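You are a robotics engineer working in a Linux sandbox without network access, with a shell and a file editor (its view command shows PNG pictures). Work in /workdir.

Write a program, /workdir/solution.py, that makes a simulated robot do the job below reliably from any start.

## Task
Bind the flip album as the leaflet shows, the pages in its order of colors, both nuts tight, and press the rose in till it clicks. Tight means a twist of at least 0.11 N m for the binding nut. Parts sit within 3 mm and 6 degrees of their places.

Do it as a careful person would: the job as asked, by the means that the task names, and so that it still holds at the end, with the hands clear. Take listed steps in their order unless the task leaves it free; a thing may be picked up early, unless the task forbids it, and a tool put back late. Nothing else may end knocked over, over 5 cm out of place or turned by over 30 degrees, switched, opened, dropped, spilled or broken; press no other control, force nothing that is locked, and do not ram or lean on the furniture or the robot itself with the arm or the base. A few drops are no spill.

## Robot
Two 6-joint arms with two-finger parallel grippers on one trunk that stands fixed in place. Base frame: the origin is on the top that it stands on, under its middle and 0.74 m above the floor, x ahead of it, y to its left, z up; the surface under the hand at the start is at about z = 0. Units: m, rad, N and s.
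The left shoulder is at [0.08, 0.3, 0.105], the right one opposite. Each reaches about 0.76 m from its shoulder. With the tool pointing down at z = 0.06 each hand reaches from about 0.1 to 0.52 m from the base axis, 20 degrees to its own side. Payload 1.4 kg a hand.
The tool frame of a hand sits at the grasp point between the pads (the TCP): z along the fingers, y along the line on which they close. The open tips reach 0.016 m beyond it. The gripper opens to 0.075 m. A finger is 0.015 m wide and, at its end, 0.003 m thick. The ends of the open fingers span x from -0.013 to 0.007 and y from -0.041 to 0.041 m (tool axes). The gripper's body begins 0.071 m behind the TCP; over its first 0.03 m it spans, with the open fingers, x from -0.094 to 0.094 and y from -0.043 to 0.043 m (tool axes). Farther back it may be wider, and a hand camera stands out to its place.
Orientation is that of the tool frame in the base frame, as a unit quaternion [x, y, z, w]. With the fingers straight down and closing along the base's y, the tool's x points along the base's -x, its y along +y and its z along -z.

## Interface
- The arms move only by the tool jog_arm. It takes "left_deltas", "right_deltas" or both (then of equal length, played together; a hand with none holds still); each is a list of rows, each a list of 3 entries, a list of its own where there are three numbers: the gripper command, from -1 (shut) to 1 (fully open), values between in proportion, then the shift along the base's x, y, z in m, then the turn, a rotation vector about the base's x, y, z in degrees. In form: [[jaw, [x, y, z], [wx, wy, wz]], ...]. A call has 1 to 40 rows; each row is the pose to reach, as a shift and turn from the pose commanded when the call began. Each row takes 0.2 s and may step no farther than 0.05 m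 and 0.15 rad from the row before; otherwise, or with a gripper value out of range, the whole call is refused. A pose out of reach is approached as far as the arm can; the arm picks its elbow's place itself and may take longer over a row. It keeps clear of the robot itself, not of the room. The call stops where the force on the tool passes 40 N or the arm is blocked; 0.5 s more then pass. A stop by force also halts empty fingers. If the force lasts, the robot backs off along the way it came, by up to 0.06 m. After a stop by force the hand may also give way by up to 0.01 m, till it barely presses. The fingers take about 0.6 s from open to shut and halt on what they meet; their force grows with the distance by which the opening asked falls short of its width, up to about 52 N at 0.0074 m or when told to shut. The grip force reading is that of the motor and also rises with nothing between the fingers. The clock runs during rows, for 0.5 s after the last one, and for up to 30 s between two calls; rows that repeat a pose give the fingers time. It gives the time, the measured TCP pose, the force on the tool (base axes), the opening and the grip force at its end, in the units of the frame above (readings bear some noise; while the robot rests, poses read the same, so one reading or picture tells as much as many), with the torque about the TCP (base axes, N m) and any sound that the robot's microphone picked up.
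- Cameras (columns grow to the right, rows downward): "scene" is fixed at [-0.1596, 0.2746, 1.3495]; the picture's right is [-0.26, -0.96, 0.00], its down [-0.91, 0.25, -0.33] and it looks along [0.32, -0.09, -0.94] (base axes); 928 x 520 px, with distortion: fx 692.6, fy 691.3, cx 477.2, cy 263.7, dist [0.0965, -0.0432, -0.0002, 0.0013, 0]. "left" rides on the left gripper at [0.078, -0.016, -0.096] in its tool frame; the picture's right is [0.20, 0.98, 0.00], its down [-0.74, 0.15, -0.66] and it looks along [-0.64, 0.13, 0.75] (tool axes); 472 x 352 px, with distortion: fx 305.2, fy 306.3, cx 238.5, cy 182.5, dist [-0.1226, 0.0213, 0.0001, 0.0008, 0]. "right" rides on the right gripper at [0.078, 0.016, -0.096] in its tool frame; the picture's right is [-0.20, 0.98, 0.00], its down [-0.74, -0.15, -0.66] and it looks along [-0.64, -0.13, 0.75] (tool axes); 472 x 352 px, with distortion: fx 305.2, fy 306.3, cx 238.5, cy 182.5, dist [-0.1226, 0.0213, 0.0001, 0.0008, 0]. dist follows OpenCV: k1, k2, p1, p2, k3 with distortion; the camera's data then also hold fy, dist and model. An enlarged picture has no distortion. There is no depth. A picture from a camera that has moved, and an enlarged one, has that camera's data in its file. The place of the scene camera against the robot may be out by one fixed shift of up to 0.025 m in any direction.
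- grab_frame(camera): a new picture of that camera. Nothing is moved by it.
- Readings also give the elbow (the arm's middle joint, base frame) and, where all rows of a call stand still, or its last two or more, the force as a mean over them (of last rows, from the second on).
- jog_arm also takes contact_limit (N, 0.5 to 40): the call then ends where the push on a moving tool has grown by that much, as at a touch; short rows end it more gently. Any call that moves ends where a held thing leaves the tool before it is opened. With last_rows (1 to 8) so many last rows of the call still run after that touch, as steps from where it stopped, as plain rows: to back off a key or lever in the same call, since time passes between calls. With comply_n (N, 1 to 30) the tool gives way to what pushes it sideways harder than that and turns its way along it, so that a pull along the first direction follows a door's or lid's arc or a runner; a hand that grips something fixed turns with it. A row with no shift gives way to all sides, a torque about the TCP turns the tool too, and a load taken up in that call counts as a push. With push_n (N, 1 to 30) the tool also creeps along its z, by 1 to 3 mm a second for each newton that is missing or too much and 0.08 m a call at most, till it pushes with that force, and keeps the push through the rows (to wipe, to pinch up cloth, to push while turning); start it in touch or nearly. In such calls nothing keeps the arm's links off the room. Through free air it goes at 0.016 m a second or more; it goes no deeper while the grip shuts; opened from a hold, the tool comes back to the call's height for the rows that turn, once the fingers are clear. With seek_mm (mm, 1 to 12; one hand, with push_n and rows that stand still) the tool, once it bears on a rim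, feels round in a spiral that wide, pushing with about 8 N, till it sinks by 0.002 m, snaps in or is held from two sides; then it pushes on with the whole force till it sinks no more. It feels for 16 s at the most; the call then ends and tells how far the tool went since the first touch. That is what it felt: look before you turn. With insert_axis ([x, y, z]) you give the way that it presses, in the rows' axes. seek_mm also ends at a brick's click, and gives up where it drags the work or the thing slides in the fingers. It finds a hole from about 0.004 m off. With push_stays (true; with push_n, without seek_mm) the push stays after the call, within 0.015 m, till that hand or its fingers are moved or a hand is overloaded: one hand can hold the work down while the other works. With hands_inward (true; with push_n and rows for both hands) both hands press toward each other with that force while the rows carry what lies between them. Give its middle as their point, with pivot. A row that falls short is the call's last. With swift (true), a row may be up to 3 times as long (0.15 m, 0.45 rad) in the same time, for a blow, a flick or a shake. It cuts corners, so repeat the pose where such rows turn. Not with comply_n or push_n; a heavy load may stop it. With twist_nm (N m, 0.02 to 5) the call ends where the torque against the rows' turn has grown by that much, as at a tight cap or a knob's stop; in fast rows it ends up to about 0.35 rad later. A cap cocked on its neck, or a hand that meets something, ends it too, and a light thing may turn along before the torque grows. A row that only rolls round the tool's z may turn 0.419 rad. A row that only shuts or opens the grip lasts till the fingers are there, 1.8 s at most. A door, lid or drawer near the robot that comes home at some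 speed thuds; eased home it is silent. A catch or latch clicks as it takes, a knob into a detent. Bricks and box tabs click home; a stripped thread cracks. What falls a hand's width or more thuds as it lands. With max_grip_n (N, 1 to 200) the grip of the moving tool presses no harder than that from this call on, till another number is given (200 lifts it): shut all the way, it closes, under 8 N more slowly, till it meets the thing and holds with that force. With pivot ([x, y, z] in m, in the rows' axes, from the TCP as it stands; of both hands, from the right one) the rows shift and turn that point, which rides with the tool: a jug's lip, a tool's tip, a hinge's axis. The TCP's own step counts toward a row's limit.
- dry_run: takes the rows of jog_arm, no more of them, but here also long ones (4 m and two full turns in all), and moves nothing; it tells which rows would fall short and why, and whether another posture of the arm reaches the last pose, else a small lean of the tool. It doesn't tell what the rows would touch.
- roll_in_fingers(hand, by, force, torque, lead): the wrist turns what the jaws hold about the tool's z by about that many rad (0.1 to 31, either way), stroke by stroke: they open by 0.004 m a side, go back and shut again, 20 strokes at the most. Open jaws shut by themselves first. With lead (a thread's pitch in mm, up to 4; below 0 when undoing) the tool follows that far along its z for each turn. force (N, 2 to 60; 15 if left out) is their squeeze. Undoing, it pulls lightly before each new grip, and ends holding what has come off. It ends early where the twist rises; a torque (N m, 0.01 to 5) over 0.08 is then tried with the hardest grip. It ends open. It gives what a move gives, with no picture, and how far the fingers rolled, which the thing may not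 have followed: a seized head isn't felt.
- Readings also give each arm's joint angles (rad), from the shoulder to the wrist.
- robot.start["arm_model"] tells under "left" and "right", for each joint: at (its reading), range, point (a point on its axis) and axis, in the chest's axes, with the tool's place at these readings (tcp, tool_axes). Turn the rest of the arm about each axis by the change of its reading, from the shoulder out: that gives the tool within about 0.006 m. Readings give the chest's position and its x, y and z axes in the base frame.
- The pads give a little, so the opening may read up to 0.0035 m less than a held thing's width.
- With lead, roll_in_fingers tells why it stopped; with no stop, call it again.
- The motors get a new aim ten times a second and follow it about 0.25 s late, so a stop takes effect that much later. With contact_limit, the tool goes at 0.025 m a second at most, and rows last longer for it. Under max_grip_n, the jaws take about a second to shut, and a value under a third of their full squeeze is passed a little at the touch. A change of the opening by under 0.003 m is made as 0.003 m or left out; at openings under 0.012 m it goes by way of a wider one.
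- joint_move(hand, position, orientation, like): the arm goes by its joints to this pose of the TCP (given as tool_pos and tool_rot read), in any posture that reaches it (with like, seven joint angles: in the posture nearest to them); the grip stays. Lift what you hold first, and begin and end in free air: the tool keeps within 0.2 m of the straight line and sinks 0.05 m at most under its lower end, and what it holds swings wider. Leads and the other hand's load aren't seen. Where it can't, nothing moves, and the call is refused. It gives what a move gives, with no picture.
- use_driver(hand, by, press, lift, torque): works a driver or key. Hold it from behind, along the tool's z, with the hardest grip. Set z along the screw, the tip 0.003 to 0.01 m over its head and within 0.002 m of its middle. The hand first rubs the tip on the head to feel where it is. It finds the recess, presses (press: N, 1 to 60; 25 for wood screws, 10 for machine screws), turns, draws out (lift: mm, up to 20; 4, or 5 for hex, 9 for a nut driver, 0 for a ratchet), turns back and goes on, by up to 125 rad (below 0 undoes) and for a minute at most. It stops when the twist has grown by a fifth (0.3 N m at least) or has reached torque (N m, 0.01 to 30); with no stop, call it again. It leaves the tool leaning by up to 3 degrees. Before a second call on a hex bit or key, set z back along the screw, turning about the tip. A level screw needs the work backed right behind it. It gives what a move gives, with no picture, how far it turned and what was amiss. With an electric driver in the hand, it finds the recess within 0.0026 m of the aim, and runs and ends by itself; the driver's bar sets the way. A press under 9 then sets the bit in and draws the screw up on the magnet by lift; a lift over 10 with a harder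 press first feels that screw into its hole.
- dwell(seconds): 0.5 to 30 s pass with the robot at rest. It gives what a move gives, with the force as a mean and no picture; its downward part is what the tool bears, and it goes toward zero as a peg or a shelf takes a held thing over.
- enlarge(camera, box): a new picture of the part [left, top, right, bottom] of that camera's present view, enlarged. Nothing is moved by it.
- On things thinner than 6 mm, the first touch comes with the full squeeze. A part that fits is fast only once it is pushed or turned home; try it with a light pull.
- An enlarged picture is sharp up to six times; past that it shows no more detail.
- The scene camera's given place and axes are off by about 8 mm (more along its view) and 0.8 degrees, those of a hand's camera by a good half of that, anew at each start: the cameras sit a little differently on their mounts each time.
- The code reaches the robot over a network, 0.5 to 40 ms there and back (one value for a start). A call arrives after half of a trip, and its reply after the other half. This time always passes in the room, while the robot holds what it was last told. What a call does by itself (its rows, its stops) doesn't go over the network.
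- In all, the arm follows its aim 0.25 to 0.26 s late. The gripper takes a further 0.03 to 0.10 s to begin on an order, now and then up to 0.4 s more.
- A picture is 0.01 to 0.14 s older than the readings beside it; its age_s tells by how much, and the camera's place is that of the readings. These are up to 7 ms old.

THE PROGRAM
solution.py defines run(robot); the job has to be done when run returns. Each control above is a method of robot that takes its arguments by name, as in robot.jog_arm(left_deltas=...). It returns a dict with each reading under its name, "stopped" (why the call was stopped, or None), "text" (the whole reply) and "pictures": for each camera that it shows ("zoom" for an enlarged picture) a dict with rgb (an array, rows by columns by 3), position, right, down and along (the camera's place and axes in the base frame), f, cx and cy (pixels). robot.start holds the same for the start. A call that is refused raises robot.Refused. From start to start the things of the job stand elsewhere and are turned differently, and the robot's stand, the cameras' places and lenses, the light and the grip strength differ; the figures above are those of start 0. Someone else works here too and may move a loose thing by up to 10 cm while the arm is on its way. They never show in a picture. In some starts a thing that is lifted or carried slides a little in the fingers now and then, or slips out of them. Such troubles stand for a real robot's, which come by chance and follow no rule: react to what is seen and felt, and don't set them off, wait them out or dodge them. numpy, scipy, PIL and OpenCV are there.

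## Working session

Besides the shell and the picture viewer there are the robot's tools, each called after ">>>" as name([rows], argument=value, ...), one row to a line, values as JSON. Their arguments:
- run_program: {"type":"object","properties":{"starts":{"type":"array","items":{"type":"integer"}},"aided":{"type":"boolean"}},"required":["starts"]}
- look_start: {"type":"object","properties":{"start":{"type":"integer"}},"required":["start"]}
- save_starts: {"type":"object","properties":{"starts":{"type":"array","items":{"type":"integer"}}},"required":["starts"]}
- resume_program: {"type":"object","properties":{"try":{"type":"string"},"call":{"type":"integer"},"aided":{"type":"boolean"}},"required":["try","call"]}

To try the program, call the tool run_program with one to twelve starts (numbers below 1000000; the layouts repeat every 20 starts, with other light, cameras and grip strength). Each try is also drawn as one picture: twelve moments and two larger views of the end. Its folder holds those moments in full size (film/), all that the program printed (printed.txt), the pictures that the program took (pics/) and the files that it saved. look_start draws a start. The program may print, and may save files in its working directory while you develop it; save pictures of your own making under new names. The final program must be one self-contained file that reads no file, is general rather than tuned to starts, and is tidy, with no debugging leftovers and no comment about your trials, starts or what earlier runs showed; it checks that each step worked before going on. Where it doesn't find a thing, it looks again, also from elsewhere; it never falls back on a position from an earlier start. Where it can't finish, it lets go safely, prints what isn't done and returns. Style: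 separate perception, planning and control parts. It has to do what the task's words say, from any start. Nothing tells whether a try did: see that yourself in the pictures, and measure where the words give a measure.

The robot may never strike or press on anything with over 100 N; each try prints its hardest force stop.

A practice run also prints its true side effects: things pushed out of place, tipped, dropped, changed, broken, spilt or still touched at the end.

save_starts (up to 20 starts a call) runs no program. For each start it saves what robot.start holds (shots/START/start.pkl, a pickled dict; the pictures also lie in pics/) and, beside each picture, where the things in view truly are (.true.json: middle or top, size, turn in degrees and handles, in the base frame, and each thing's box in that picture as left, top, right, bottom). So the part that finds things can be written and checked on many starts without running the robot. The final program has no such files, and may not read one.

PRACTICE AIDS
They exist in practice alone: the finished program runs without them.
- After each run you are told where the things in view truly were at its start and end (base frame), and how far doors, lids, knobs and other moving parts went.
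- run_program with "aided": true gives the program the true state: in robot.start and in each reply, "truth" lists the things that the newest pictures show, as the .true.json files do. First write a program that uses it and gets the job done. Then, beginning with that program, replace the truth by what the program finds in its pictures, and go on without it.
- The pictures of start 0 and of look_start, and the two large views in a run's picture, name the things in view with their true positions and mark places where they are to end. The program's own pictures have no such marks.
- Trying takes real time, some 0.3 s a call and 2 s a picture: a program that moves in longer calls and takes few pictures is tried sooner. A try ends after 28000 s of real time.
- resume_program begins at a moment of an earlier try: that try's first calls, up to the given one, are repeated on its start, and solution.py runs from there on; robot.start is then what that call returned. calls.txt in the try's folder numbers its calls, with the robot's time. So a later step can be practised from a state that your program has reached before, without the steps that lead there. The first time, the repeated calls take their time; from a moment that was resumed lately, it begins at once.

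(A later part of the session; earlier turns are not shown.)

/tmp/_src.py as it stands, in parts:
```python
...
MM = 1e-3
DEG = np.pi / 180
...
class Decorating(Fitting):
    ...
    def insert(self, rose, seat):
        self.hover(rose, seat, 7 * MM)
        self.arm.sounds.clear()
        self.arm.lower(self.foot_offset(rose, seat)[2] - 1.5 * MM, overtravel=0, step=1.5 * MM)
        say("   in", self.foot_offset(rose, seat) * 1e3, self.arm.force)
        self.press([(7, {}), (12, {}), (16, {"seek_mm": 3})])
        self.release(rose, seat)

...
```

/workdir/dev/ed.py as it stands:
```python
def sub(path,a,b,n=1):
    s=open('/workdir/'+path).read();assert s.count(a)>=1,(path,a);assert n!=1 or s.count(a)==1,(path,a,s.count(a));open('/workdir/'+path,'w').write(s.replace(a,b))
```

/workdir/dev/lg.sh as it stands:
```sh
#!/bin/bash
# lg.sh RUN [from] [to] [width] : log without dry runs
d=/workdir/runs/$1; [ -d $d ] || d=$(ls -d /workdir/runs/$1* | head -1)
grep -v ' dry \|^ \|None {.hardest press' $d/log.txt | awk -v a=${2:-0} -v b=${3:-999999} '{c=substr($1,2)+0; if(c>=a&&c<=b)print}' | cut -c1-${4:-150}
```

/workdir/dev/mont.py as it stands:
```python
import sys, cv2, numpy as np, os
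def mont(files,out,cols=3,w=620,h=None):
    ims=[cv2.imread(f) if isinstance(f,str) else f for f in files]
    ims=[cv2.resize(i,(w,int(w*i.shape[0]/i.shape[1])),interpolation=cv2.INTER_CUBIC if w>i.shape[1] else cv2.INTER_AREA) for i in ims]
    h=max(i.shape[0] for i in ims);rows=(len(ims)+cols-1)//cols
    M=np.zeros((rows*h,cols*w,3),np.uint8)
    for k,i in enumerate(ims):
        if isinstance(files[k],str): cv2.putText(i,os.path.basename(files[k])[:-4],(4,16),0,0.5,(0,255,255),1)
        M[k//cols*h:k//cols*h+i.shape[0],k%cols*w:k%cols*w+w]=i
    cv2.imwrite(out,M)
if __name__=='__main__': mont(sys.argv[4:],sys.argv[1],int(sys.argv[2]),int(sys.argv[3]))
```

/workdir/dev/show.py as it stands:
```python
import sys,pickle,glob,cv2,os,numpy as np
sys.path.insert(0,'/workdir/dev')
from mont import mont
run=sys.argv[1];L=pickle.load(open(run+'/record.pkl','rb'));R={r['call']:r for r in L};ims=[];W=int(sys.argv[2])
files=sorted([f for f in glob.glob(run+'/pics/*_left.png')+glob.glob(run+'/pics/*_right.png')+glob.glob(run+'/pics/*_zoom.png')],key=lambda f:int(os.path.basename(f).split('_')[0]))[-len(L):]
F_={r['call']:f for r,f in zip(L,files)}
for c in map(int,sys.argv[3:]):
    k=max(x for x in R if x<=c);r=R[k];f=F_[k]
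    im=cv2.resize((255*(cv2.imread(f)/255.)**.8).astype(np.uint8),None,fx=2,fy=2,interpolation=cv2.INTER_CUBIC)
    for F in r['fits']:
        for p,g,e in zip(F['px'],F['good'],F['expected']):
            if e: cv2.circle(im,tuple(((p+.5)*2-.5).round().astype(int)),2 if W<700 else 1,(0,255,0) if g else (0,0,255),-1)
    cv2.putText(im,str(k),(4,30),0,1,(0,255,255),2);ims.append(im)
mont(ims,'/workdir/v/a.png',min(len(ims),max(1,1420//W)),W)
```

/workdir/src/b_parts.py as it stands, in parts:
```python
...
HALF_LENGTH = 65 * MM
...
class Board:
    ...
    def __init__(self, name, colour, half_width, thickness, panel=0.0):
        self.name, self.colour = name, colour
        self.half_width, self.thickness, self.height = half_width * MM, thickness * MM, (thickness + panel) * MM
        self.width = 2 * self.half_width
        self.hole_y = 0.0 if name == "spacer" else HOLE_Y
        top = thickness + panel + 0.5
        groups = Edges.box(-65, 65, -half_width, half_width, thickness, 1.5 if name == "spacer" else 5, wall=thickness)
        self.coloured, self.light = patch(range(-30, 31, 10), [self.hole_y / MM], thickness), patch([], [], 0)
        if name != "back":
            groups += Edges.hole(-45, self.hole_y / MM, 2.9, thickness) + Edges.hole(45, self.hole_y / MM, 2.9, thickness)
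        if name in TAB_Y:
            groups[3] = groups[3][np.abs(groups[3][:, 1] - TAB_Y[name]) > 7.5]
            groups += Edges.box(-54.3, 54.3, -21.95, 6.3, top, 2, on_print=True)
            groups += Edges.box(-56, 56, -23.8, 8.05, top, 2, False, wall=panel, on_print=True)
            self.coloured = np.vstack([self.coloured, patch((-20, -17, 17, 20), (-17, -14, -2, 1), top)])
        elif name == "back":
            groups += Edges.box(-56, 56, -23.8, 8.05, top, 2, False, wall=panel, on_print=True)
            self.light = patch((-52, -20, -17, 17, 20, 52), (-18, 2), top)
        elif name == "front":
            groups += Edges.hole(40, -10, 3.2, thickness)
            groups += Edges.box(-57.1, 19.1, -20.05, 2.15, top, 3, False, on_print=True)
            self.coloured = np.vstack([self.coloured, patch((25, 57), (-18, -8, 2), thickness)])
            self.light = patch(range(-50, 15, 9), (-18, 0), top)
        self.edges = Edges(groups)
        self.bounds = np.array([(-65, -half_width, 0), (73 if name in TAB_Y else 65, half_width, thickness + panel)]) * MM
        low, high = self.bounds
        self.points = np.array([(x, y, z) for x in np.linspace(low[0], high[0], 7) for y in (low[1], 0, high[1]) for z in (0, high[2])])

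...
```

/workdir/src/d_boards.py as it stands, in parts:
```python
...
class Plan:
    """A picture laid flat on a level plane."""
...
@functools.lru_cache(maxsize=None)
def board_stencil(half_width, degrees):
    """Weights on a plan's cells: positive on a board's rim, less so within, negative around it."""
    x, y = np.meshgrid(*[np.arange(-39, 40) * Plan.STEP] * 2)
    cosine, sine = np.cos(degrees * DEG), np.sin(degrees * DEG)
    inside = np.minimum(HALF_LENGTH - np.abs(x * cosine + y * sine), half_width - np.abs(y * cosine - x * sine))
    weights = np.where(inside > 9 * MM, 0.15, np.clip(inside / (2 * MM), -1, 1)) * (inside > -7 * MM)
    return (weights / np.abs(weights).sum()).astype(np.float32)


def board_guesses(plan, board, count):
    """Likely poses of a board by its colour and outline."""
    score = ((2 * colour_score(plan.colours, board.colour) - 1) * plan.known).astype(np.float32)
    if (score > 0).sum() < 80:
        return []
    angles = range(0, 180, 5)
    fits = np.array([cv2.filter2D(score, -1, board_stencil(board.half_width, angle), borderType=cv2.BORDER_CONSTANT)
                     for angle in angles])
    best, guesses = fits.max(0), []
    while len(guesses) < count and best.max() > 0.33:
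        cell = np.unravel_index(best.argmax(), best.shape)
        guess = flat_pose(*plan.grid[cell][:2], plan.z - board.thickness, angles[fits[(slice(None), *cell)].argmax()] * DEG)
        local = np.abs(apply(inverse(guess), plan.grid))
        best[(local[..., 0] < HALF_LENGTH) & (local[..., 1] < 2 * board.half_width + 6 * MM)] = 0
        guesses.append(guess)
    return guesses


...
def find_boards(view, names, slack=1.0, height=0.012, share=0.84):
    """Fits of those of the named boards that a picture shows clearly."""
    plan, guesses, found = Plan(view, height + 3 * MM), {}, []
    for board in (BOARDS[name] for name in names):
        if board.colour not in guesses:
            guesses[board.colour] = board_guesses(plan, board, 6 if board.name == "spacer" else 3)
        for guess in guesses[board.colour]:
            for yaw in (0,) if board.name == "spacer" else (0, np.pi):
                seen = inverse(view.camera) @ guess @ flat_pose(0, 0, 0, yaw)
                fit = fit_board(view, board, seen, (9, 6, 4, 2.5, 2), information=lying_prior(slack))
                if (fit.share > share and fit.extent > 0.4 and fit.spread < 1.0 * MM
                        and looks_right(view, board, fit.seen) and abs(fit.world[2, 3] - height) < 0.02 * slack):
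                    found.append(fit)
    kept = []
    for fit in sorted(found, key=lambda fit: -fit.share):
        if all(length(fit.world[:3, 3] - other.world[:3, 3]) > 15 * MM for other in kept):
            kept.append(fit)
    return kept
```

```bash
cd /workdir && python3 - <<'E'
import sys;sys.path.insert(0,'dev')
from ed import sub
sub('src/d_boards.py','''def board_stencil(half_width, degrees):
    """Weights on a plan's cells: positive on a board's rim, less so within, negative around it."""
    x, y = np.meshgrid(*[np.arange(-39, 40) * Plan.STEP] * 2)
    cosine, sine = np.cos(degrees * DEG), np.sin(degrees * DEG)
    inside = np.minimum(HALF_LENGTH - np.abs(x * cosine + y * sine), half_width - np.abs(y * cosine - x * sine))
    weights = np.where(inside > 9 * MM, 0.15, np.clip(inside / (2 * MM), -1, 1)) * (inside > -7 * MM)
    return''','''def board_stencil(half_width, degrees, lined):
    """Weights on a plan's cells: positive on a board's rim, less so within, negative around it and on a light lining."""
    x, y = np.meshgrid(*[np.arange(-39, 40) * Plan.STEP] * 2)
    cosine, sine = np.cos(degrees * DEG), np.sin(degrees * DEG)
    along, across = x * cosine + y * sine, y * cosine - x * sine
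    inside = np.minimum(HALF_LENGTH - np.abs(along), half_width - np.abs(across))
    weights = np.clip(inside / (2 * MM), -1, 1) * (inside > -7 * MM)
    if lined:
        on_lining = np.minimum(56 * MM - np.abs(along), 16 * MM - np.abs(across + 8 * MM))
        weights = np.where(on_lining > -1 * MM, -0.3 * (on_lining > 3 * MM), weights)
    else:
        weights[inside > 9 * MM] = 0.15
    return''')
sub('src/d_boards.py','''    angles = range(0, 180, 5)
    fits = np.array([cv2.filter2D(score, -1, board_stencil(board.half_width, angle), borderType=cv2.BORDER_CONSTANT)''','''    angles = range(0, 360 if board.lined else 180, 5)
    fits = np.array([cv2.filter2D(score, -1, board_stencil(board.half_width, angle, board.lined), borderType=cv2.BORDER_CONSTANT)''')
sub('src/d_boards.py','''        if board.colour not in guesses:
            guesses[board.colour] = board_guesses(plan, board, 6 if board.name == "spacer" else 3)
        for guess in guesses[board.colour]:''','''        kind = board.colour, board.lined
        if kind not in guesses:
            guesses[kind] = board_guesses(plan, board, 6 if board.name == "spacer" else 3)
        for guess in guesses[kind]:''')
sub('src/b_parts.py','''        self.name, self.colour = name, colour
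        self.half''','''        self.name, self.colour, self.lined = name, colour, name == "back"
        self.half''')
E
dev/lg.sh 039_start2 600 999 | tail -42
```

```text
c621    roll 3.832 tw 0.21 0.15 [-1.9 5.8 24.9] 0.0208 -7.392 album [0.253, 0.174] -127 t0 |  nut (-45 20) z48 rel 139 t0
c623    roll 3.667 tw 0.11 0.05 [-3.6 5.3 25.7] 0.0211 -9.935 album [0.253, 0.174] -128 t0 |  nut (-45 20) z48 rel 139 t0
c626    eased [-2.2 -0.1 0.6] -5.514
c627    open [-2.5 0.9 -0.6] -8.058
c631 album 0.8782 167 (2.0 1.6 0.1 | 0.0 -0.1 -1.9) album [0.253, 0.174] -128 t0 |  nut (-45 20) z49 rel 139 t0
c634    off (0.0 0.4 0.2 | -0.2 -0.0 -0.1)
c634 == checkpoint stroke
c638    roll 3.961 tw 0.13 0.07 [-4.2 5.4 24] 0.0205 -5.937 album [0.253, 0.173] -128 t0 |  nut (-45 21) z48 rel 138 t0
c640    roll 3.832 tw 0.21 0.15 [-5 7.4 27] 0.0205 -7.575 album [0.253, 0.172] -129 t0 |  nut (-46 20) z48 rel 137 t0
c642    roll 3.677 tw 0.21 0.15 [-5.4 7.3 26.1] 0.0211 -9.75 album [0.253, 0.172] -129 t0 |  nut (-45 21) z48 rel 135 t0
c645    eased [-1.4 0.1 1.8] -5.136
c646    open [-1.1 1.3 0.4] -6.353
c650 album 0.8591 169 (1.1 1.6 0.1 | 0.0 -0.0 -1.6) album [0.253, 0.172] -130 t0 |  nut (-45 20) z49 rel 136 t0
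c653    off (0.6 0.5 0.2 | -0.1 0.1 0.2)
c653 == checkpoint stroke
c657    roll 3.96 tw 0.06 0 [-3 5.5 24.1] 0.0208 -6.046 album [0.253, 0.171] -130 t0 |  nut (-45 20) z48 rel 135 t0
c659    roll 3.827 tw 0.19 0.13 [-3.9 6.4 25.3] 0.0205 -8.042 album [0.253, 0.171] -130 t0 |  nut (-45 21) z48 rel 135 t0
c661    roll 3.687 tw 0.27 0.21 [-2.3 5.9 26.5] 0.0208 -9.849 album [0.254, 0.17] -131 t0 |  nut (-45 19) z48 rel 134 t0
c664    eased [-1 0.9 1.4] -5.412
c665    open [-0.7 1.1 1] -7.425
c666 == checkpoint tighten a nut
c677 close nut 0.9889 56 0.8621 [0.21 -0.1789 0.0179] 0.8056 4.74
c682 grip nut 0 0.0208 13.3 (1.7 -0.0 0.1 | -0.3 0.0 -0.0)
c684 held 0.95 41 (0.2 -0.2 -0.1 | 0.4 0.3 0.0)
c684    moved (0.1 -0.1 0.0 | 0.4 0.3 0.0)
c685 rearrange nut right [0.24 0.06 0.0131] 0 0
c689 held 0.9167 40 (-0.2 0.1 0.3 | -0.1 -0.3 0.0)
c689    moved (0.0 0.0 0.0 | -0.1 -0.3 0.0)
c700 close nut 0.9722 56 0.8537 [0.2403 0.0592 0.0184] 0.7604 5.329
c706 close nut 0.9677 53 0.8097 [0.2412 0.0563 0.0194] 0.4509 6.337
c710 close nut 0.9892 55 0.8259 [0.2415 0.0563 0.0189] 0.354 5.758
c714 grip nut 0.5236 0.0208 13.1 (0.1 -0.2 -0.3 | 0.2 -0.4 -0.1)
c716 held 1 41 (-0.5 0.3 0.2 | -0.1 0.2 -0.0)
c716    moved (-0.4 0.3 -0.0 | -0.1 0.2 -0.0)
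c719 !! jog_arm stopped in row 6 (left hand): the held thing left the tool; the commanded pose is now the measured one {'stopped in row 6 (left hand)'
c719 SETBACK nut 0.0025 [0.2418 0.0645 0.0915]
c726 sight back 0.7939 194 (-0.1 1.8 -0.4 | -0.5 -0.2 -1.4) 5.575 0.5236
c730 spotted back [0.2446 0.1767 0.006] [-0.5 0.6 -129.9]
c733 sight back 0.8201 199 (1.7 0.6 -0.3 | 0.1 -0.0 -0.5) 5.631 0.4578
c737 close nut 0.7585 47 0.7744 [0.2791 0.0455 0.0106] 177.3 5.158
c737 final album [0.253, 0.17] -131 t0 |  nut (-45 20) z49 rel 133 t0
c744 Traceback (most recent call last):
```

```bash
cd /workdir && dev/lg.sh 039_start4 380 999 | tail -50; echo; dev/lg.sh 039_start8 100 999 | tail -42
```

```text
c383 held 0.7929 65 (-0.2 -0.3 0.6 | -0.0 0.5 0.0)
c383 posts 0.7586 140 (1.5 0.4 0.2 | 0.1 0.0 -0.1)
c387    hover [-0.1 0 4.5 -0.1 0 5]
c389 held 0.598 51 (-0.4 -0.1 0.5 | -0.1 0.0 0.1)
c389 held 0.598 51 (-0.4 -0.1 0.5 | -0.1 0.0 0.1)
c389    in [-0.9 -1.1 -5.7 -0.9 -0.6 -5.5]
c390    down [-0.7 -1 9.6 -0.7 -0.5 9.9]
c395 sight back 0.888 272 (-1.8 -4.6 -0.1 | -1.5 0.1 -0.3) 6.1 1.475
c395 layer spacer 0.8921 131 [-0.8 0.2 1.4 -0.8 0.6 1.3] 0.5736
c395 == checkpoint stack the blue page
c398 sight blue 1 324 (0.5 -0.6 -0.1 | 0.1 -0.0 0.1) 14.59 0.5626
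c403 grip blue 3 0.0558 9 (0.8 -0.6 -0.3 | 0.1 -0.1 -0.1)
c404 held 0.8697 267 (1.5 0.0 0.2 | 0.9 -0.2 -0.2)
c408 held 0.9034 271 (-0.0 -0.0 0.0 | -0.2 0.1 -0.0)
c408 posts 0.8523 41 (1.8 0.3 0.2 | -0.0 0.0 -0.3)
c414    hover [0.3 -0.3 5.8 0.3 -0.3 6.2]
c416 held 0.8657 263 (0.0 0.0 0.0 | 0.1 -0.2 0.0)
c416    in [-0.5 -0.8 -6.8 -0.5 -0.5 -6.1]
c417    down [-0.3 -0.1 4.5 -0.3 0.1 5.2]
c422 sight back 0.9169 356 (-1.4 1.7 0.3 | 1.8 -0.2 0.3) 6.546 0.2741
c422 layer blue 0.9448 339 [-0.1063 0.0472 0.5938 -0.1063 0.0931 0.6005] 0.73
c422 == checkpoint stack the spacer
c425 sight spacer 1 129 (1.8 1.4 0.7 | -0.5 -0.4 0.3) 15.02 0.202
c433 grip spacer 3 0.0156 14.3 (0.3 1.8 -1.0 | 0.2 0.0 -0.2)
c434 held 1 76 (-2.0 0.1 0.6 | -0.6 0.4 -0.0)
c438 held 0.7845 63 (-0.2 -0.3 0.7 | 0.2 0.4 0.1)
c438 posts 0.8421 140 (1.3 -0.2 0.2 | 0.0 0.0 -0.1)
c442    hover [0.1 0 4.1 0.1 -0.2 4.7]
c444 held 0.6109 52 (-0.5 -0.1 0.4 | -0.1 0.0 -0.0)
c444 held 0.3856 26 (-1.9 -0.7 -1.4 | -0.2 7.0 -0.3)
c444    in [-0.9 0.2 -7 -0.9 0.1 -6.6]
c445    down [-1.1 -0.8 8.7 -1.1 -0.9 8.9]
c450 sight back 0.8504 258 (-1.0 -4.2 -0.1 | -0.3 -0.2 -0.1) 6.051 0.3572
c450 layer spacer 0.8377 129 [-1.4 -3.3 0.3 -1.4 -4.1 0.5] 0.3636
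c459 spotted spacer [0.3856 0.213 0.03] [6.4 12.8 85.8]
c462 sight spacer 0.3214 27 (-8.8 -8.7 37.9 | -1.0 -2.8 3.7) 65.79 11.4
c474 spotted spacer [0.4195 0.354 -0.0291] [-20.6 -6.4 -6]
c482 Traceback (most recent call last):

c106 close rose 0.9583 48 0.7391 [0.1409 0.4658 0.0139] 4.166 2.73
c106 == checkpoint surveyed
c106 == checkpoint stack the spacer
c111 sight back 0.9688 221 (-1.9 -1.1 -0.7 | 0.9 -0.4 -0.4) 6.225 0.4043
c118 grip back 3 0.0553 12.4 (0.8 0.5 -3.3 | -0.2 0.1 -0.1)
c119 held 0.8266 182 (0.5 0.0 0.1 | -0.0 0.2 -0.1)
c123 held 0.9623 195 (-0.0 -0.0 -0.0 | -0.1 0.0 -0.0)
c133 sight back 0.9641 244 (-0.5 -0.8 -0.2 | -0.0 -0.4 0.1) 5.767 0.3662
c137 sight spacer 0.9549 126 (0.4 0.2 -0.0 | -0.3 -0.3 -0.3) 14.42 1.078
c147 grip spacer 3 0.0154 13.8 (-0.1 0.7 -3.9 | 0.2 -0.6 -0.2)
c148 held 1 80 (-0.1 0.2 -0.3 | -0.1 0.1 -0.1)
c153 held 0.8201 70 (-0.2 -0.2 0.4 | 0.4 0.4 -0.0)
c153 posts 0.9436 92 (1.4 0.4 -0.0 | 0.0 -0.0 -0.1)
c155    hover [-0.4 -0.2 3.7 -0.4 0.2 3.9]
c157 held 0.698 66 (-0.6 -0.1 0.9 | 0.3 0.3 0.1)
c157 held 0.7551 68 (-0.6 -0.1 0.9 | 0.3 0.3 0.1)
c157    in [-1.2 -0.8 -6.4 -1.2 -0.3 -6.7]
c158    down [-1.2 -1.2 5.7 -1.2 -0.7 5.3]
c163 sight back 0.9482 188 (-1.4 -4.7 0.1 | 0.1 -0.2 0.2) 6.074 0.2816
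c163 layer spacer 0.8564 129 [-1.1 -0.2 3 -1.1 -0 1.7] 0.9534
c163 PRESS spacer
c176 sight back 0.9875 186 (0.2 0.2 -0.2 | -0.0 -0.2 0.1) 5.793 0.2439
c176 layer spacer 0.8657 129 [-1.1 -0.3 3 -1.1 -0 1.5] 1.001
c176 PRESS spacer
c187 sight back 0.9518 174 (0.0 0.4 0.0 | -0.0 0.1 -0.0) 6.042 0.06798
c187 layer spacer 0.8657 129 [-1 -0 2.7 -1.1 0.2 1.3] 0.9967
c187 PRESS spacer
c198 spotted spacer [0.2325 0.2157 0.0105] [-2.1 -0.5 63.7]
c204 Traceback (most recent call last):
```

```bash
cd /workdir && for s in 1 3 6 7 9 10 11; do echo "== $s"; dev/lg.sh 039_start$s 0 9999 200 | grep -E 'roll .*album|torque grew|nut on' | sed -E 's/.*torque grew.*/STOP/; s/.*nut on/\n NUT/; s/c[0-9]+ +roll [0-9.e-]+ tw [0-9.-]+ ([0-9.e-]+) \[[^]]*\] [0-9.]+ (-?[0-9]+)[0-9.]* album \[[^]]*\] (-?[0-9]+) t[0-9]+(.*)/\1,\2,\3\4/; s/ \|  nut \([-0-9 ]*\) z[0-9]+ rel ([0-9]+) t[0-9]+/:\1/g' | tr '\n' ' '; echo; done; for s in 0 1 2 3 4 6 7 8 9 10 11; do dev/lg.sh 039_start$s | grep 'grip nut' | head -1; done
```

```text
== 1
  NUT STOP 0.12,-3,-123:131 0.16,-4,-124:124 0.14,-5,-124:116 0.17,-6,-124:109 0.18,-7,-125:107 0.1,-9,-125:106 0.01,-5,-127:106 0.24,-6,-127:105 0.24,-8,-128:104   NUT STOP 0.11,-2,-132:103:211 0.14,-4,-132:103:204 0.16,-5,-133:103:197 0.2,-6,-133:103:189 
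== 3
  NUT STOP 0.14,-3,-124:218 0.19,-5,-124:210 0.17,-5,-124:202 0.24,-5,-125:194   NUT STOP 0.1,-2,-130:193:134 0.17,-4,-130:193:125 0.2,-5,-131:194:118 
== 6
  NUT STOP 0.1,-3,-124:311 0.14,-5,-124:303 0.19,-6,-124:298 0.15,-9,-125:297 0.18,-4,-125:291 0.21,-5,-126:286   NUT STOP 0.06,-3,-132:285:179 0.09,-5,-132:285:171 0.21,-7,-132:285:167 0.14,-8,-133:286:165 0.2,-9,-133:285:162 
== 7
  NUT STOP 0.1,-3,-126:200 0.14,-5,-126:192 0.17,-6,-127:185 0.19,-6,-127:176 0.23,-6,-127:168   NUT STOP 0.06,-3,-131:167:197 0.19,-4,-132:168:190 0.18,-5,-132:168:182 0.26,-5,-132:167:174 
== 9
  NUT STOP 0.14,-3,-112:263 0.15,-5,-112:255 0.16,-5,-113:248 0.2,-5,-113:240   NUT STOP 0.09,-3,-117:240:121 0.15,-4,-117:240:113 0.18,-4,-117:240:105 0.16,-5,-117:240:99 0.21,-7,-118:240:97 
== 10
  NUT STOP 0.11,-3,-122:147 0.14,-5,-122:139 0.16,-5,-122:132 0.24,-7,-123:127   NUT STOP 0.11,-2,-131:126:6 0.19,-4,-131:126:359 0.17,-6,-131:126:351 0.14,-7,-131:125:347 0.1,-8,-132:126:346 0.05,-10,-132:126:345 0.17,-4,-135:126:341 0.14,-5,-140:126:338 0.23,-5,-142:126:333 
== 11
  NUT STOP 0.13,-3,-117:127 0.15,-5,-117:119 0.18,-6,-117:113 0.16,-7,-118:110 0.07,-10,-118:109 0.22,-4,-118:107 0.19,-6,-119:104 0.15,-8,-119:102 0.14,-9,-120:102 0.07,-5,-119:102 0.23,-6,-120:100 0.23,-8,-120:98   NUT STOP 0.14,-3,-129:98:252 0.12,-5,-130:99:245 0.16,-5,-130:98:238 0.2,-7,-130:98:234 
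c510 grip nut 9.189 0.021 14.5 (-0.5 -1.4 4.0 | 0.5 -0.4 -0.2)
c432 grip nut 0 0.0211 14 (1.7 0.5 -0.4 | -0.3 0.2 0.0)
c452 grip nut 0.5236 0.0214 13.3 (-0.6 -0.1 1.9 | 0.1 -0.1 0.0)
c559 grip nut 0.531 0.0208 15.2 (0.4 -0.2 0.1 | -0.5 0.0 0.2)
c426 grip nut 72.25 0.0211 14.1 (0.3 0.2 0.2 | -0.0 0.0 0.1)
c393 grip nut 35.52 0.0211 14.4 (-0.2 0.2 0.0 | -0.0 -0.1 0.2)
c451 grip nut 0 0.0211 9.7 (-0.4 0.4 -1.9 | -0.0 -0.6 0.0)
c471 grip nut 1.207e-06 0.0208 16.6 (-1.3 0.6 0.2 | 0.2 -0.0 -0.1)
c473 grip nut 0.954 0.021 12.7 (0.6 0.8 0.9 | -0.2 0.2 0.2)
```

```bash
cd /workdir && for s in 3 4 6 7 9 10; do echo "== $s"; dev/lg.sh 039_start$s 0 9999 110 | grep -B1 SETBACK | grep -v '^--' | sed 's/!! jog_arm stopped in row//' | awk '{printf "%s%s", $0, (/SETBACK/?"\n":" ;; ")}' | cut -c1-200; done
```

```text
== 3
c410  12 (left hand): the held thing left the tool; the commanded pose is now the mea ;; c410 SETBACK purple 0.0365 [0.2423 0.1421 0.0974]
== 4
c97 rearrange rose left [0.36 0.48 0.011] 0.7935 0.7935 ;; c97 SETBACK rose 0.0216 [0.3509 0.3679 0.047]
c99 SETBACK rose 0.0216 [0.3525 0.367 0.0828]
c122 rearrange rose left [0.36 0.48 0.011] 0.2097 0.2097 ;; c122 SETBACK rose 0.0216 [0.352 0.3662 0.0464]
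c124 SETBACK rose 0.0216 [0.3523 0.3664 0.0815]
c148 rearrange rose left [0.36 0.48 0.0111] 2.975 2.025 ;; c148 SETBACK rose 0.0222 [0.3532 0.3655 0.0469]
c150 SETBACK rose 0.0222 [0.3541 0.3653 0.0812]
== 6
c514 rearrange nut left [0.3 0.06 0.0147] 55.6 15.6 ;; c514 SETBACK nut 0.0211 [0.2413 0.0776 0.0333]
c516 SETBACK nut 0.0211 [0.2419 0.0771 0.0825]
c727 rearrange nut right [0.24 0.06 0.0131] 0 0 ;; c727 SETBACK nut 0.0211 [0.3599 -0.2119 0.0345]
== 7
c398  15 (left hand): the held thing left the tool; the commanded pose is now the mea ;; c398 SETBACK nut 0 [0.2865 0.1063 0.1085]
c672 MISSED nut ;; c673 SETBACK nut 0.0211 [0.2369 0.127 0.094]
c865    moved (-1.0 0.4 -0.0 | 0.1 -0.5 0.0) ;; c867 SETBACK rose 0.0216 [0.4816 0.3793 0.034]
c898    moved (-1.7 0.4 -0.0 | 0.1 0.2 0.0) ;; c900 SETBACK rose 0.0214 [0.4784 0.3803 0.0347]
c952    moved (0.0 0.4 0.0 | -0.2 -1.1 0.0) ;; c954 SETBACK rose 0.0213 [0.4761 0.3832 0.0349]
c983    moved (-0.7 0.5 -0.0 | 0.2 0.1 0.0) ;; c985 SETBACK rose 0.0216 [0.4714 0.3838 0.0323]
c1018    moved (-1.2 0.4 -0.0 | -0.2 -0.1 -0.0) ;; c1020 SETBACK rose 0.0211 [0.4686 0.3874 0.0323]
c1048    moved (-1.4 0.5 -0.0 | 0.4 0.3 0.0) ;; c1050 SETBACK rose 0.0214 [0.4672 0.3899 0.034]
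c1084    moved (-0.8 0.3 -0.0 | 0.1 1.7 0.0) ;; c1086 SETBACK rose 0.0214 [0.4673 0.3914 0.0344]
c1115    moved (-0.3 0.5 -0.0 | 0.2 -0.1 0.0) ;; c1117 SETBACK rose 0.0214 [0.4665 0.3914 0.035]
== 9
c374 posts 0.2778 10 (-0.4 1.1 0.0 | -0.0 0.0 -0.1) ;; c374 SETBACK purple 0.0557 [0.2199 0.243 0.0694]
c484 MISSED nut ;; c485 SETBACK nut 0.0211 [0.2968 0.2627 0.0906]
== 10
c386 posts 0.2778 10 (0.1 0.8 0.0 | -0.0 0.0 -0.0) ;; c386 SETBACK purple 0.0554 [0.2212 0.2045 0.0643]
c876    moved (0.4 0.5 0.0 | 0.8 0.4 0.0) ;; c877 SETBACK rose 0.0214 [0.2261 0.4883 0.0316]
```

```bash
cd /workdir && for s in 1 6 10 3; do echo "== $s"; c=$(dev/lg.sh 039_start$s | grep 'press the rose' | awk '{print substr($1,2)}'); dev/lg.sh 039_start$s $c 9999 130 | grep -v 'moved\|held\|sight\|final' | tail -n +2 | head -24; done
```

```text
== 1
c816 close rose 0.9444 46 0.798 [0.3849 0.5299 0.0149] 2.953 3.753
c821 grip rose 0 0.0218 14.9 (-0.7 1.5 -0.3 | 0.2 0.3 0.0)
c829 posts 0.9754 80 (3.5 2.8 -0.6 | 0.0 -0.0 -1.3)
c831    hover [0.1 -0.1 7.7]
c832    in [0.5 -0.4 2.2] [0.6 -0.5 4.1]
c833    press 7 {} [0.2 -0.7 5.7] 68.7 []
c834 !! jog_arm None {'heard': 'snap'}
c834    press 12 {} [0 1.9 10.9] 65.73 ['snap']
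c845 close rose 0.9125 51 0.4656 [0.233 0.1468 0.0552] 0.6357 44.17
c845 seated rose [-1 -1.8 -0.8] 0
c849 close rose 0.9125 50 0.4213 [0.2331 0.1475 0.0558] 1.386 44.77
c849 seated rose [-0.9 -1.2 -0.2] 0
c849 DONE
== 6
c952 close rose 0.9722 48 0.7917 [0.3489 0.455 0.0152] 4.75 4.082
c957 grip rose 0 0.0215 12.2 (0.7 0.3 0.5 | 0.2 0.1 0.1)
c965 posts 0.9234 86 (3.4 2.9 -0.5 | -0.0 0.0 -1.2)
c969    hover [0 0.2 7.8]
c970    in [0.2 -0.1 1.8] [0.3 -0.3 2.6]
c971 !! jog_arm None {'heard': 'snap'}
c971    press 7 {} [0.6 0 8.1] 67.17 ['snap']
c981 close rose 0.975 56 0.68 [0.2277 0.1448 0.0557] 0.9557 44.69
c981 seated rose [-0.8 -1.3 -0.3] 0
c985 close rose 0.9347 54 0.729 [0.2274 0.1456 0.0557] 0.1556 44.7
c985 seated rose [-1 -0.8 -0.3] 0
c985 DONE
== 10
c870 close rose 0.9306 44 0.8249 [0.2259 0.4864 0.0164] 2.842 5.312
c874 grip rose 0 0.0214 16.5 (-0.6 0.7 -0.3 | 0.1 -0.0 -0.2)
c877 SETBACK rose 0.0214 [0.2261 0.4883 0.0316]
c893 spotted back [0.2667 0.1616 0.0069] [0.5 1.8 -143.1]
c906 grip back 3 0.0563 13.2 (0.2 -0.6 -3.0 | -0.3 0.0 -0.2)
c926 close rose 0.914 48 0.7775 [0.2252 0.4876 0.0144] 6.435 3.21
c931 grip rose 0 0.0214 13.1 (0.2 -1.3 1.0 | -0.0 0.1 0.1)
c938 posts 0.9708 102 (1.0 0.7 -0.4 | -0.0 0.0 -0.4)
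c944    hover [-0.1 0 7.8]
c945    in [-0.1 -0 3] [0.7 -1.2 3]
c946    press 7 {} [0.5 -2 9.9] 70.15 []
c947    press 12 {} [0.5 0 8.8] 67.11 []
c948    press 16 {'seek_mm': 3} [0.3 -0.5 0.7] 67.32 ['snap']
c956 close rose 0.8847 50 0.5465 [0.2433 0.1396 0.0562] 0.4468 45.22
c956 seated rose [0.2 -1.2 0.2] 0
c960 close rose 0.875 48 0.6067 [0.2419 0.1375 0.0547] 0.5435 43.69
c960 seated rose [-1 -2.8 -1.3] 0
c960 DONE
== 3
c916 close rose 0.875 28 0.8069 [0.33 0.4429 0.014] 24.96 3.095
c917 close rose 0.9375 30 0.8203 [0.33 0.4429 0.0139] 24.61 2.963
c921 close rose 0.9722 48 0.7951 [0.3284 0.4394 0.0179] 4.489 6.801
c925 close rose 0.8438 27 0.8152 [0.3308 0.443 0.0132] 27.4 2.454
c926 close rose 0.8125 26 0.8091 [0.33 0.4433 0.014] 26.64 3.142
c930 close rose 0.9389 48 0.7804 [0.3282 0.4391 0.0185] 4.074 7.323
c934 close rose 0.875 28 0.8382 [0.3316 0.4411 0.014] 27.42 3.219
c935 close rose 0.875 28 0.8588 [0.3316 0.4411 0.014] 27.52 3.185
c939 close rose 0.8438 27 0.8391 [0.332 0.4422 0.0128] 28.69 2.126
c943 close rose 0.8553 43 0.6939 [0.3276 0.4419 0.0156] 1.108 4.522
c947 close rose 0.8438 27 0.8531 [0.3312 0.4413 0.0142] 28.5 3.456
c948 close rose 0.8438 27 0.8534 [0.3314 0.4414 0.0138] 28.7 3.108
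c952 close rose 0.8438 27 0.8296 [0.3312 0.4419 0.0138] 27.98 3.019
c956 close rose 0.875 42 0.7109 [0.3277 0.4414 0.0167] 0.8122 5.677
c960 close rose 0.9444 47 0.7656 [0.3275 0.4406 0.0179] 3.708 6.827
c964 close rose 0.9722 48 0.7814 [0.3292 0.4396 0.0165] 4.694 5.351
c968 grip rose 2.094 0.0214 13.4 (-0.4 -1.0 0.1 | 0.3 -0.3 0.1)
c975 posts 0.8132 88 (2.3 1.1 -0.6 | -0.0 0.0 -1.7)
c977    hover [-0.1 -0.2 6.8]
c978    in [-0.3 -1.4 3.7] [0.9 0.5 4.5]
c979    press 7 {} [0.4 -0.9 8] 71.75 []
c980    press 12 {} [0.3 -1.8 13.6] 71.48 []
c981 !! jog_arm None {'the left tool went since the first touch': [0.0003, 0.0004, -0.0001]}
c981    press 16 {'seek_mm': 3} [-1.6 -2.3 10.2] 71.3 []
```

```bash
cd /workdir && dev/lg.sh 039_start3 981 9999 130 | grep -v 'moved\|held\|final' | tail -n +3 | head -20; for s in 9 11; do echo "== $s"; c=$(dev/lg.sh 039_start$s | grep 'press the rose' | awk '{print substr($1,2)}'); dev/lg.sh 039_start$s $c 9999 130 | grep -v 'moved\|sight\|final' | tail -n +2 | head -34; done
```

```text
c992 sight back 0.8275 142 (-2.0 -0.4 0.2 | -1.3 -0.2 0.3) 5.643 1.304
c993 close rose 0.8493 49 0.329 [0.2211 0.1512 0.0591] 3.757 48.02
c998 close rose 0.8222 41 0.7617 [0.224 0.1504 0.0557] 6.762 44.51
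c998 seated rose [-3.2 3.6 -0.3] 0
c1005    press 8 {} [-1.2 -1.4 7.8] 66.21 []
c1006    press 12 {} [-0.2 -1.2 12.8] 66.03 []
c1007    press 16 {} [-0.1 -2.1 17.1] 65.66 []
c1008    press 20 {} [-1.2 -1.7 20.9] 65.59 []
c1009    press 25 {} [-3.3 -0.8 25.5] 63.66 []
c1010    press 30 {} [-4.4 -1.5 29.3] 61.57 []
c1019 close rose 0.7325 51 0.8393 [0.2004 0.1689 0.0094] 177.7 1.213
c1023 Traceback (most recent call last):
== 9
c848 close rose 0.08519 8 -0.5739 [0.3132 0.6386 0.0241] 27.72 13.34
c849 close rose 0.2361 10 0.3316 [0.3979 0.4025 0.0218] 91.9 10.26
c853 close rose 0.7817 57 0.8153 [0.3102 0.6557 0.0082] 175.7 -0.209
c857 close rose 0.1273 10 -0.5578 [0.3277 0.6254 0.0136] 25.68 2.689
c861 close rose 0.7992 58 0.8027 [0.3104 0.6564 0.0083] 175.4 -0.1554
c865 close rose 0.775 57 0.8305 [0.3095 0.6514 0.0079] 177.4 -0.4066
c869 close rose 0.6179 50 0.7325 [0.3101 0.6515 0.0108] 176 2.442
c874 grip rose 149.9 0.0214 14.1 (-2.2 1.4 -1.0 | -0.3 -0.5 0.1)
c876 held 0.4386 24 (-2.6 0.7 -1.2 | 0.5 -9.7 0.0)
c876 held 0.5944 34 (-2.4 1.0 -1.8 | 1.3 -1.2 -0.0)
c877 rearrange rose left [0.24 0.58 0.012] 146.6 106.6
c881 held 0.6005 35 (4.7 -0.6 -1.7 | -0.6 -0.3 0.0)
c881 held 0.6289 36 (4.9 -0.6 -1.8 | -0.5 -0.3 0.0)
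c895 close rose 0.7143 28 0.7574 [0.2303 0.597 0.0075] 31.91 -2.976
c896 close rose 0.3125 10 0.6459 [0.285 0.542 0.043] 25.21 32.1
c903 close rose 0.8 26 0.6877 [0.235 0.6066 -0.0035] 30.97 -14.08
c943 close rose 0.8417 49 0.6079 [0.6867 0.3042 0.0372] 16.01 26.02
c951 Traceback (most recent call last):
== 11
c1225 close rose 0.875 41 0.8014 [0.2269 0.4606 0.0163] 4.188 5.148
c1229 grip rose 0 0.0213 12.9 (0.3 -0.2 0.6 | 0.3 0.2 -0.1)
c1231 held 0.9348 33 (0.4 0.5 0.2 | 0.3 -0.1 -0.0)
c1232 SETBACK rose 0.0213 [0.2296 0.463 0.034]
c1238 held 0.9783 34 (-0.8 -0.2 1.3 | 0.0 -0.2 -0.0)
c1252 close rose 0.9583 47 0.8163 [0.2247 0.4611 0.0162] 5.159 5.035
c1257 grip rose 0 0.0213 13.2 (0.4 0.4 1.3 | 0.2 -0.1 -0.2)
c1259 held 0.8732 31 (0.9 0.5 0.2 | 0.5 1.2 0.0)
c1260 SETBACK rose 0.0213 [0.227 0.4642 0.0349]
c1266 held 0.9783 34 (-0.2 -0.1 0.3 | 0.1 -0.7 -0.0)
c1281 close rose 0.9306 43 0.7608 [0.2214 0.4609 0.0167] 4.611 5.57
c1285 grip rose 0 0.0213 14.1 (0.5 0.1 -0.2 | 0.1 0.1 -0.2)
c1287 held 0.9565 34 (1.3 0.5 0.1 | 0.5 0.7 0.0)
c1288 SETBACK rose 0.0213 [0.2236 0.4643 0.0331]
c1294 held 0.9783 35 (-0.2 -0.1 0.3 | 0.3 -0.3 -0.0)
c1309 close rose 0.8605 47 0.6335 [0.2186 0.4626 0.0151] 5.383 3.991
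c1313 grip rose 0 0.0213 13.2 (1.0 0.3 0.0 | -0.0 0.1 0.0)
c1315 held 1 36 (0.6 0.5 0.1 | 0.2 -0.4 0.0)
c1316 SETBACK rose 0.0213 [0.2203 0.4653 0.0327]
c1322 held 0.9615 35 (-0.0 0.0 0.2 | -0.2 -0.8 0.0)
c1336 close rose 0.25 6 -0.1547 [0.2053 0.4501 0.0121] 23.74 1.194
c1337 close rose 0.8224 58 0.8024 [0.182 0.464 0.0075] 178.8 -0.5784
c1833 close rose 0.8155 58 0.8113 [0.182 0.4633 0.0068] 179.1 -1.335
c1838 close rose 0.8224 60 0.8295 [0.1822 0.4627 0.0065] 177.8 -1.694
c1843 grip rose 142.8 0.0213 12.4 (2.4 -0.7 -2.8 | 0.2 -0.1 -0.1)
c1845 held 0.6643 36 (-0.3 0.3 0.4 | 1.2 -1.1 0.0)
c1845 held 0.6643 36 (-0.3 0.3 0.4 | 0.9 -0.9 -0.0)
c1846 rearrange rose left [0.18 0.52 0.0119] 140.2 100.2
c1846 SETBACK rose 0.0213 [0.1826 0.4669 0.018]
c1852 held 0.8182 40 (0.0 0.0 0.7 | 0.5 -0.5 0.0)
c2361 close rose 0.9458 65 0.8193 [0.1808 0.463 0.0063] 179.4 -1.72
c2366 close rose 0.747 54 0.7859 [0.181 0.462 0.0065] 179 -1.559
c2371 grip rose 142.4 0.0213 12.4 (2.9 0.3 -3.5 | -0.1 0.3 -0.1)
c2373 held 0.7109 39 (-0.7 0.3 0.4 | 0.2 -2.6 0.0)
```

```bash
cd /workdir && python3 dev/show.py runs/039_start9 355 853 876 881 895 903 943 374 373 && cp v/a.png v/b.png && python3 dev/show.py runs/039_start3 355 915 916 921 925 974 992 993 998; cat src/d_turned.py
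```

```text
def turned_outline(profile, eye):
    """Points on the outline that a convex turned piece has from an eye, each with the outline's direction."""
    steps = np.diff(profile, axis=0)
    normals, out = unit(steps[:, ::-1] * (1, -1)), ring(32 if profile[:, 0].max() > 4 * MM else 16)
    level = normals[:, 0] * profile[:-1, 0] - normals[:, 1] * (eye[2] - profile[:-1, 1])
    facing = np.outer(normals[:, 0], out @ eye[:2]) > level[:, None]
    corner, spoke = np.nonzero(facing[:-1] != facing[1:])
    rims = profile[corner + 1]
    rows = [np.c_[rims[:, :1] * out[spoke], rims[:, 1], -out[spoke, 1], out[spoke, 0], np.zeros(len(spoke))]]
    for start, step, across, limit in zip(profile, steps, normals[:, 0] * length(eye[:2]), level):
        if abs(limit) < abs(across):
            for angle in np.arctan2(eye[1], eye[0]) + np.arccos(limit / across) * np.array([-1, 1]):
                spread = np.array([[np.cos(angle), np.sin(angle), 0], EZ])
                count = int(length(step) * length(unit(eye)[:2]) / (1.6 * MM))
                along = (np.arange(count)[:, None] + 0.5) / max(count, 1)
                rows.append(np.c_[(start + step * along) @ spread, np.tile(unit(step @ spread), (count, 1))])
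    rows = np.vstack(rows)
    return rows[:, :3], rows[:, 3:]


def silhouettes(view, pieces, seen):
    """The pieces with their hulls in the picture, the farthest first."""
    eye = inverse(seen)[2, 3]
    order = sorted(pieces, key=lambda piece: -max(piece.profile[0, 1] - eye, eye - piece.profile[-1, 1]))
    return [(piece, cv2.convexHull(view.pixels(apply(seen, turned_points(piece.profile))).astype(np.float32))) for piece in order]


def giving_way(profiles, colour):
    """High where a colour gives way to something else just ahead."""
    score = colour_score(profiles, colour)
    return (0.15 + 0.85 * score) * (1 - 0.7 * np.roll(score, -7, axis=1))


def match_outline(view, pieces, seen, reach, place=None, hidden=None):
    """Looks for the outline of a turned part that stands at place within a model which the camera sees at seen."""
    place = np.eye(4) if place is None else place
    where = seen @ place
    layers, matches = silhouettes(view, pieces, where), []
    scale = view.focal[0] / length(where[:3, 3])
    for index, (piece, own) in enumerate(layers):
        points, directions = turned_outline(piece.profile, inverse(where)[:3, 3])
        pixels, ahead = view.pixels(apply(where, np.stack([points, points + directions * 1e-4])))
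        normals = unit(ahead - pixels)[:, ::-1] * (-1, 1)
        normals *= np.sign(((pixels - own.mean(0)) * normals).sum(1))[:, None]
        covers = [hull for rank, (other, hull) in enumerate(layers) if rank > index or (rank < index and other.colour == piece.colour)]
        free = [all(cv2.pointPolygonTest(hull, tuple(pixel), True) < -0.7 for hull in covers) for pixel in pixels]
        expected = view.shows(pixels, hidden=hidden) & np.array(free, bool)
        tolerance = max(1.0, scale * max(piece.roughness, 0.25 * MM))
        offsets, strength = np.zeros((2, len(points)))
        if expected.any():
            span = np.ceil(min(reach * tolerance, max(reach, 4 * MM * scale)))
            profiles = edge_profiles(view, pixels, normals, span)
            offsets, strength = strongest_edges(profiles, giving_way(profiles, piece.colour), span)
        matches.append(Matches(apply(place, points), pixels + normals * offsets[:, None], normals / tolerance,
                               1.0 * (expected & (strength > 2.5)), expected, np.full(len(points), pieces.index(piece))))
    return Matches.joined(matches, 0)


class Window:
    """The surroundings of a point in a picture, at a fixed scale, scored by the colours of a turned part."""

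    CELL = 0.6 * MM
    SIZE = 121

    def __init__(self, view, part, point):
        self.view, self.part = view, part
        self.middle = view.pixels(point)
        self.step = self.CELL * view.focal[0] / point[2]
        cells = (np.mgrid[:self.SIZE, :self.SIZE].T - self.SIZE // 2) * self.step + self.middle
        colours = view.sample(cells, cv2.GaussianBlur(view.image, (0, 0), max(0.4 * self.step, 0.3)))
        self.known = view.shows(cells).astype(np.float32)
        self.scores = {colour: (colour_score(colours, colour) * self.known).astype(np.float32) for colour in part.main_colours}

    def regions(self, seen):
        """For each colour, the cells that the part fills with it and a band round them."""
        labels = np.zeros((self.SIZE, self.SIZE), np.uint8)
        colours = list(self.scores)
        for piece, hull in silhouettes(self.view, self.part.pieces, seen):
            corners = (((hull - self.middle) / self.step + self.SIZE // 2) * 8).round().astype(np.int32)
            cv2.fillConvexPoly(labels, corners, colours.index(piece.colour) + 1 if piece.colour in colours else 0, shift=3)
        for index, colour in enumerate(colours):
            inside = (labels == index + 1).astype(np.uint8)
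            band = cv2.dilate(inside, cv2.getStructuringElement(cv2.MORPH_ELLIPSE, (11, 11))) - inside
            yield self.part.main_colours[colour], self.scores[colour], inside.astype(np.float32), band.astype(np.float32)

    def agreement(self, seen):
        """1 where the picture has just the part's colours at a pose, 0 or less where it has no trace of it."""
        gain = total = 1e-6
        for weight, score, inside, band in self.regions(seen):
            gain += weight * (score * (2 * inside - band) - inside * self.known).sum()
            total += weight * inside.sum()
        return float(gain / total)

    def best_shift(self, seen):
        """The pose moved across the line of sight to where its colours agree best, and by how much they do."""
        gain, core = 0, (slice(30, -30),) * 2
        for weight, score, inside, band in self.regions(seen):
            gain = gain + weight * (cv2.matchTemplate(score, (2 * inside - band)[core], cv2.TM_CCORR) - inside.sum())
        cell = np.array(np.unravel_index(gain.argmax(), gain.shape))[::-1] - 30
        ray = self.view.rays(self.middle + cell * self.step)[0]
        return float(gain.max()), pose(seen[:3, :3], ray * length(seen[:3, 3]))


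TURNED_PRIOR = pose_information(0.01, 0.01, 0.01, 15 * DEG, 15 * DEG, 1 * DEG)


def fit_turned(view, part, point, known=()):
    """The best fit of a part near a point of the world, in whatever way it lies, with how its colours agree.

    Known poses are tried besides the likeliest ones.
    """
    to_camera = inverse(view.camera)
    window = Window(view, part, apply(to_camera, point))
    guesses = sorted((window.best_shift(to_camera @ pose(rotation, point)) for rotation in part.attitudes), key=lambda guess: -guess[0])
    fits = [fit_edges(view, lambda at, reach: match_outline(view, part.pieces, at, reach), seen, (6, 4, 3, 2),
                      information=TURNED_PRIOR, model=part)
            for seen in [seen for _, seen in guesses[:5]] + [to_camera @ place for place in known]]
    for fit in fits:
        fit.agreement = window.agreement(fit.seen)
    return max(fits, key=lambda fit: fit.agreement + fit.share - 2 * part.unrest(fit.world))


def blobs(view, part, count=4):
    """Points at which a picture shows a spot of a part's size and colours, each with how much it stands out."""
    plan = Plan(view, 15 * MM)
    logs = np.log(plan.colours + 8)
    shade = logs.mean(2, keepdims=True)
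    features = np.dstack([4 * (logs - shade), 0.7 * shade])
    coloured = np.max([colour_score(plan.colours, colour) for colour in part.main_colours if colour != "hole"], 0)
    inner, fine = cv2.GaussianBlur(features, (0, 0), 2.0), cv2.GaussianBlur(features, (0, 0), 1.0)
    offsets = (ring(12) * 20 * MM / Plan.STEP).round().astype(int)
    contrasts = np.array([np.minimum(np.linalg.norm(inner - np.roll(fine, offset, (0, 1)), axis=2), 0.8)
                          * np.roll(plan.known, offset, (0, 1)) for offset in offsets])
    score = np.sort(contrasts, 0)[1:5].mean(0) * cv2.GaussianBlur(coloured * plan.known, (0, 0), 2.5) ** 2
    score = cv2.GaussianBlur(score, (0, 0), 1.0)
    peaks = np.argwhere((score >= cv2.dilate(score, np.ones((15, 15)))) & (score > 0.1))
    return sorted(((float(score[tuple(cell)]), plan.grid[tuple(cell)]) for cell in peaks), key=lambda blob: -blob[0])[:count]


def turned_candidates(view, part):
    """Places at which a wide picture may show a turned part, each with a score that is near 2 for a clear one."""
    fits = [(contrast, fit_turned(view, part, point)) for contrast, point in blobs(view, part) if contrast > 0.4]
    return [(contrast + fit.agreement + fit.share / 2 - 20 * max(abs(fit.world[2, 3] - 0.025) - 0.025, 0),
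             view.on_plane(view.project(fit.world[:3, 3]), np.clip(fit.world[2, 3], 0.012, 0.06))[0]) for contrast, fit in fits]
```

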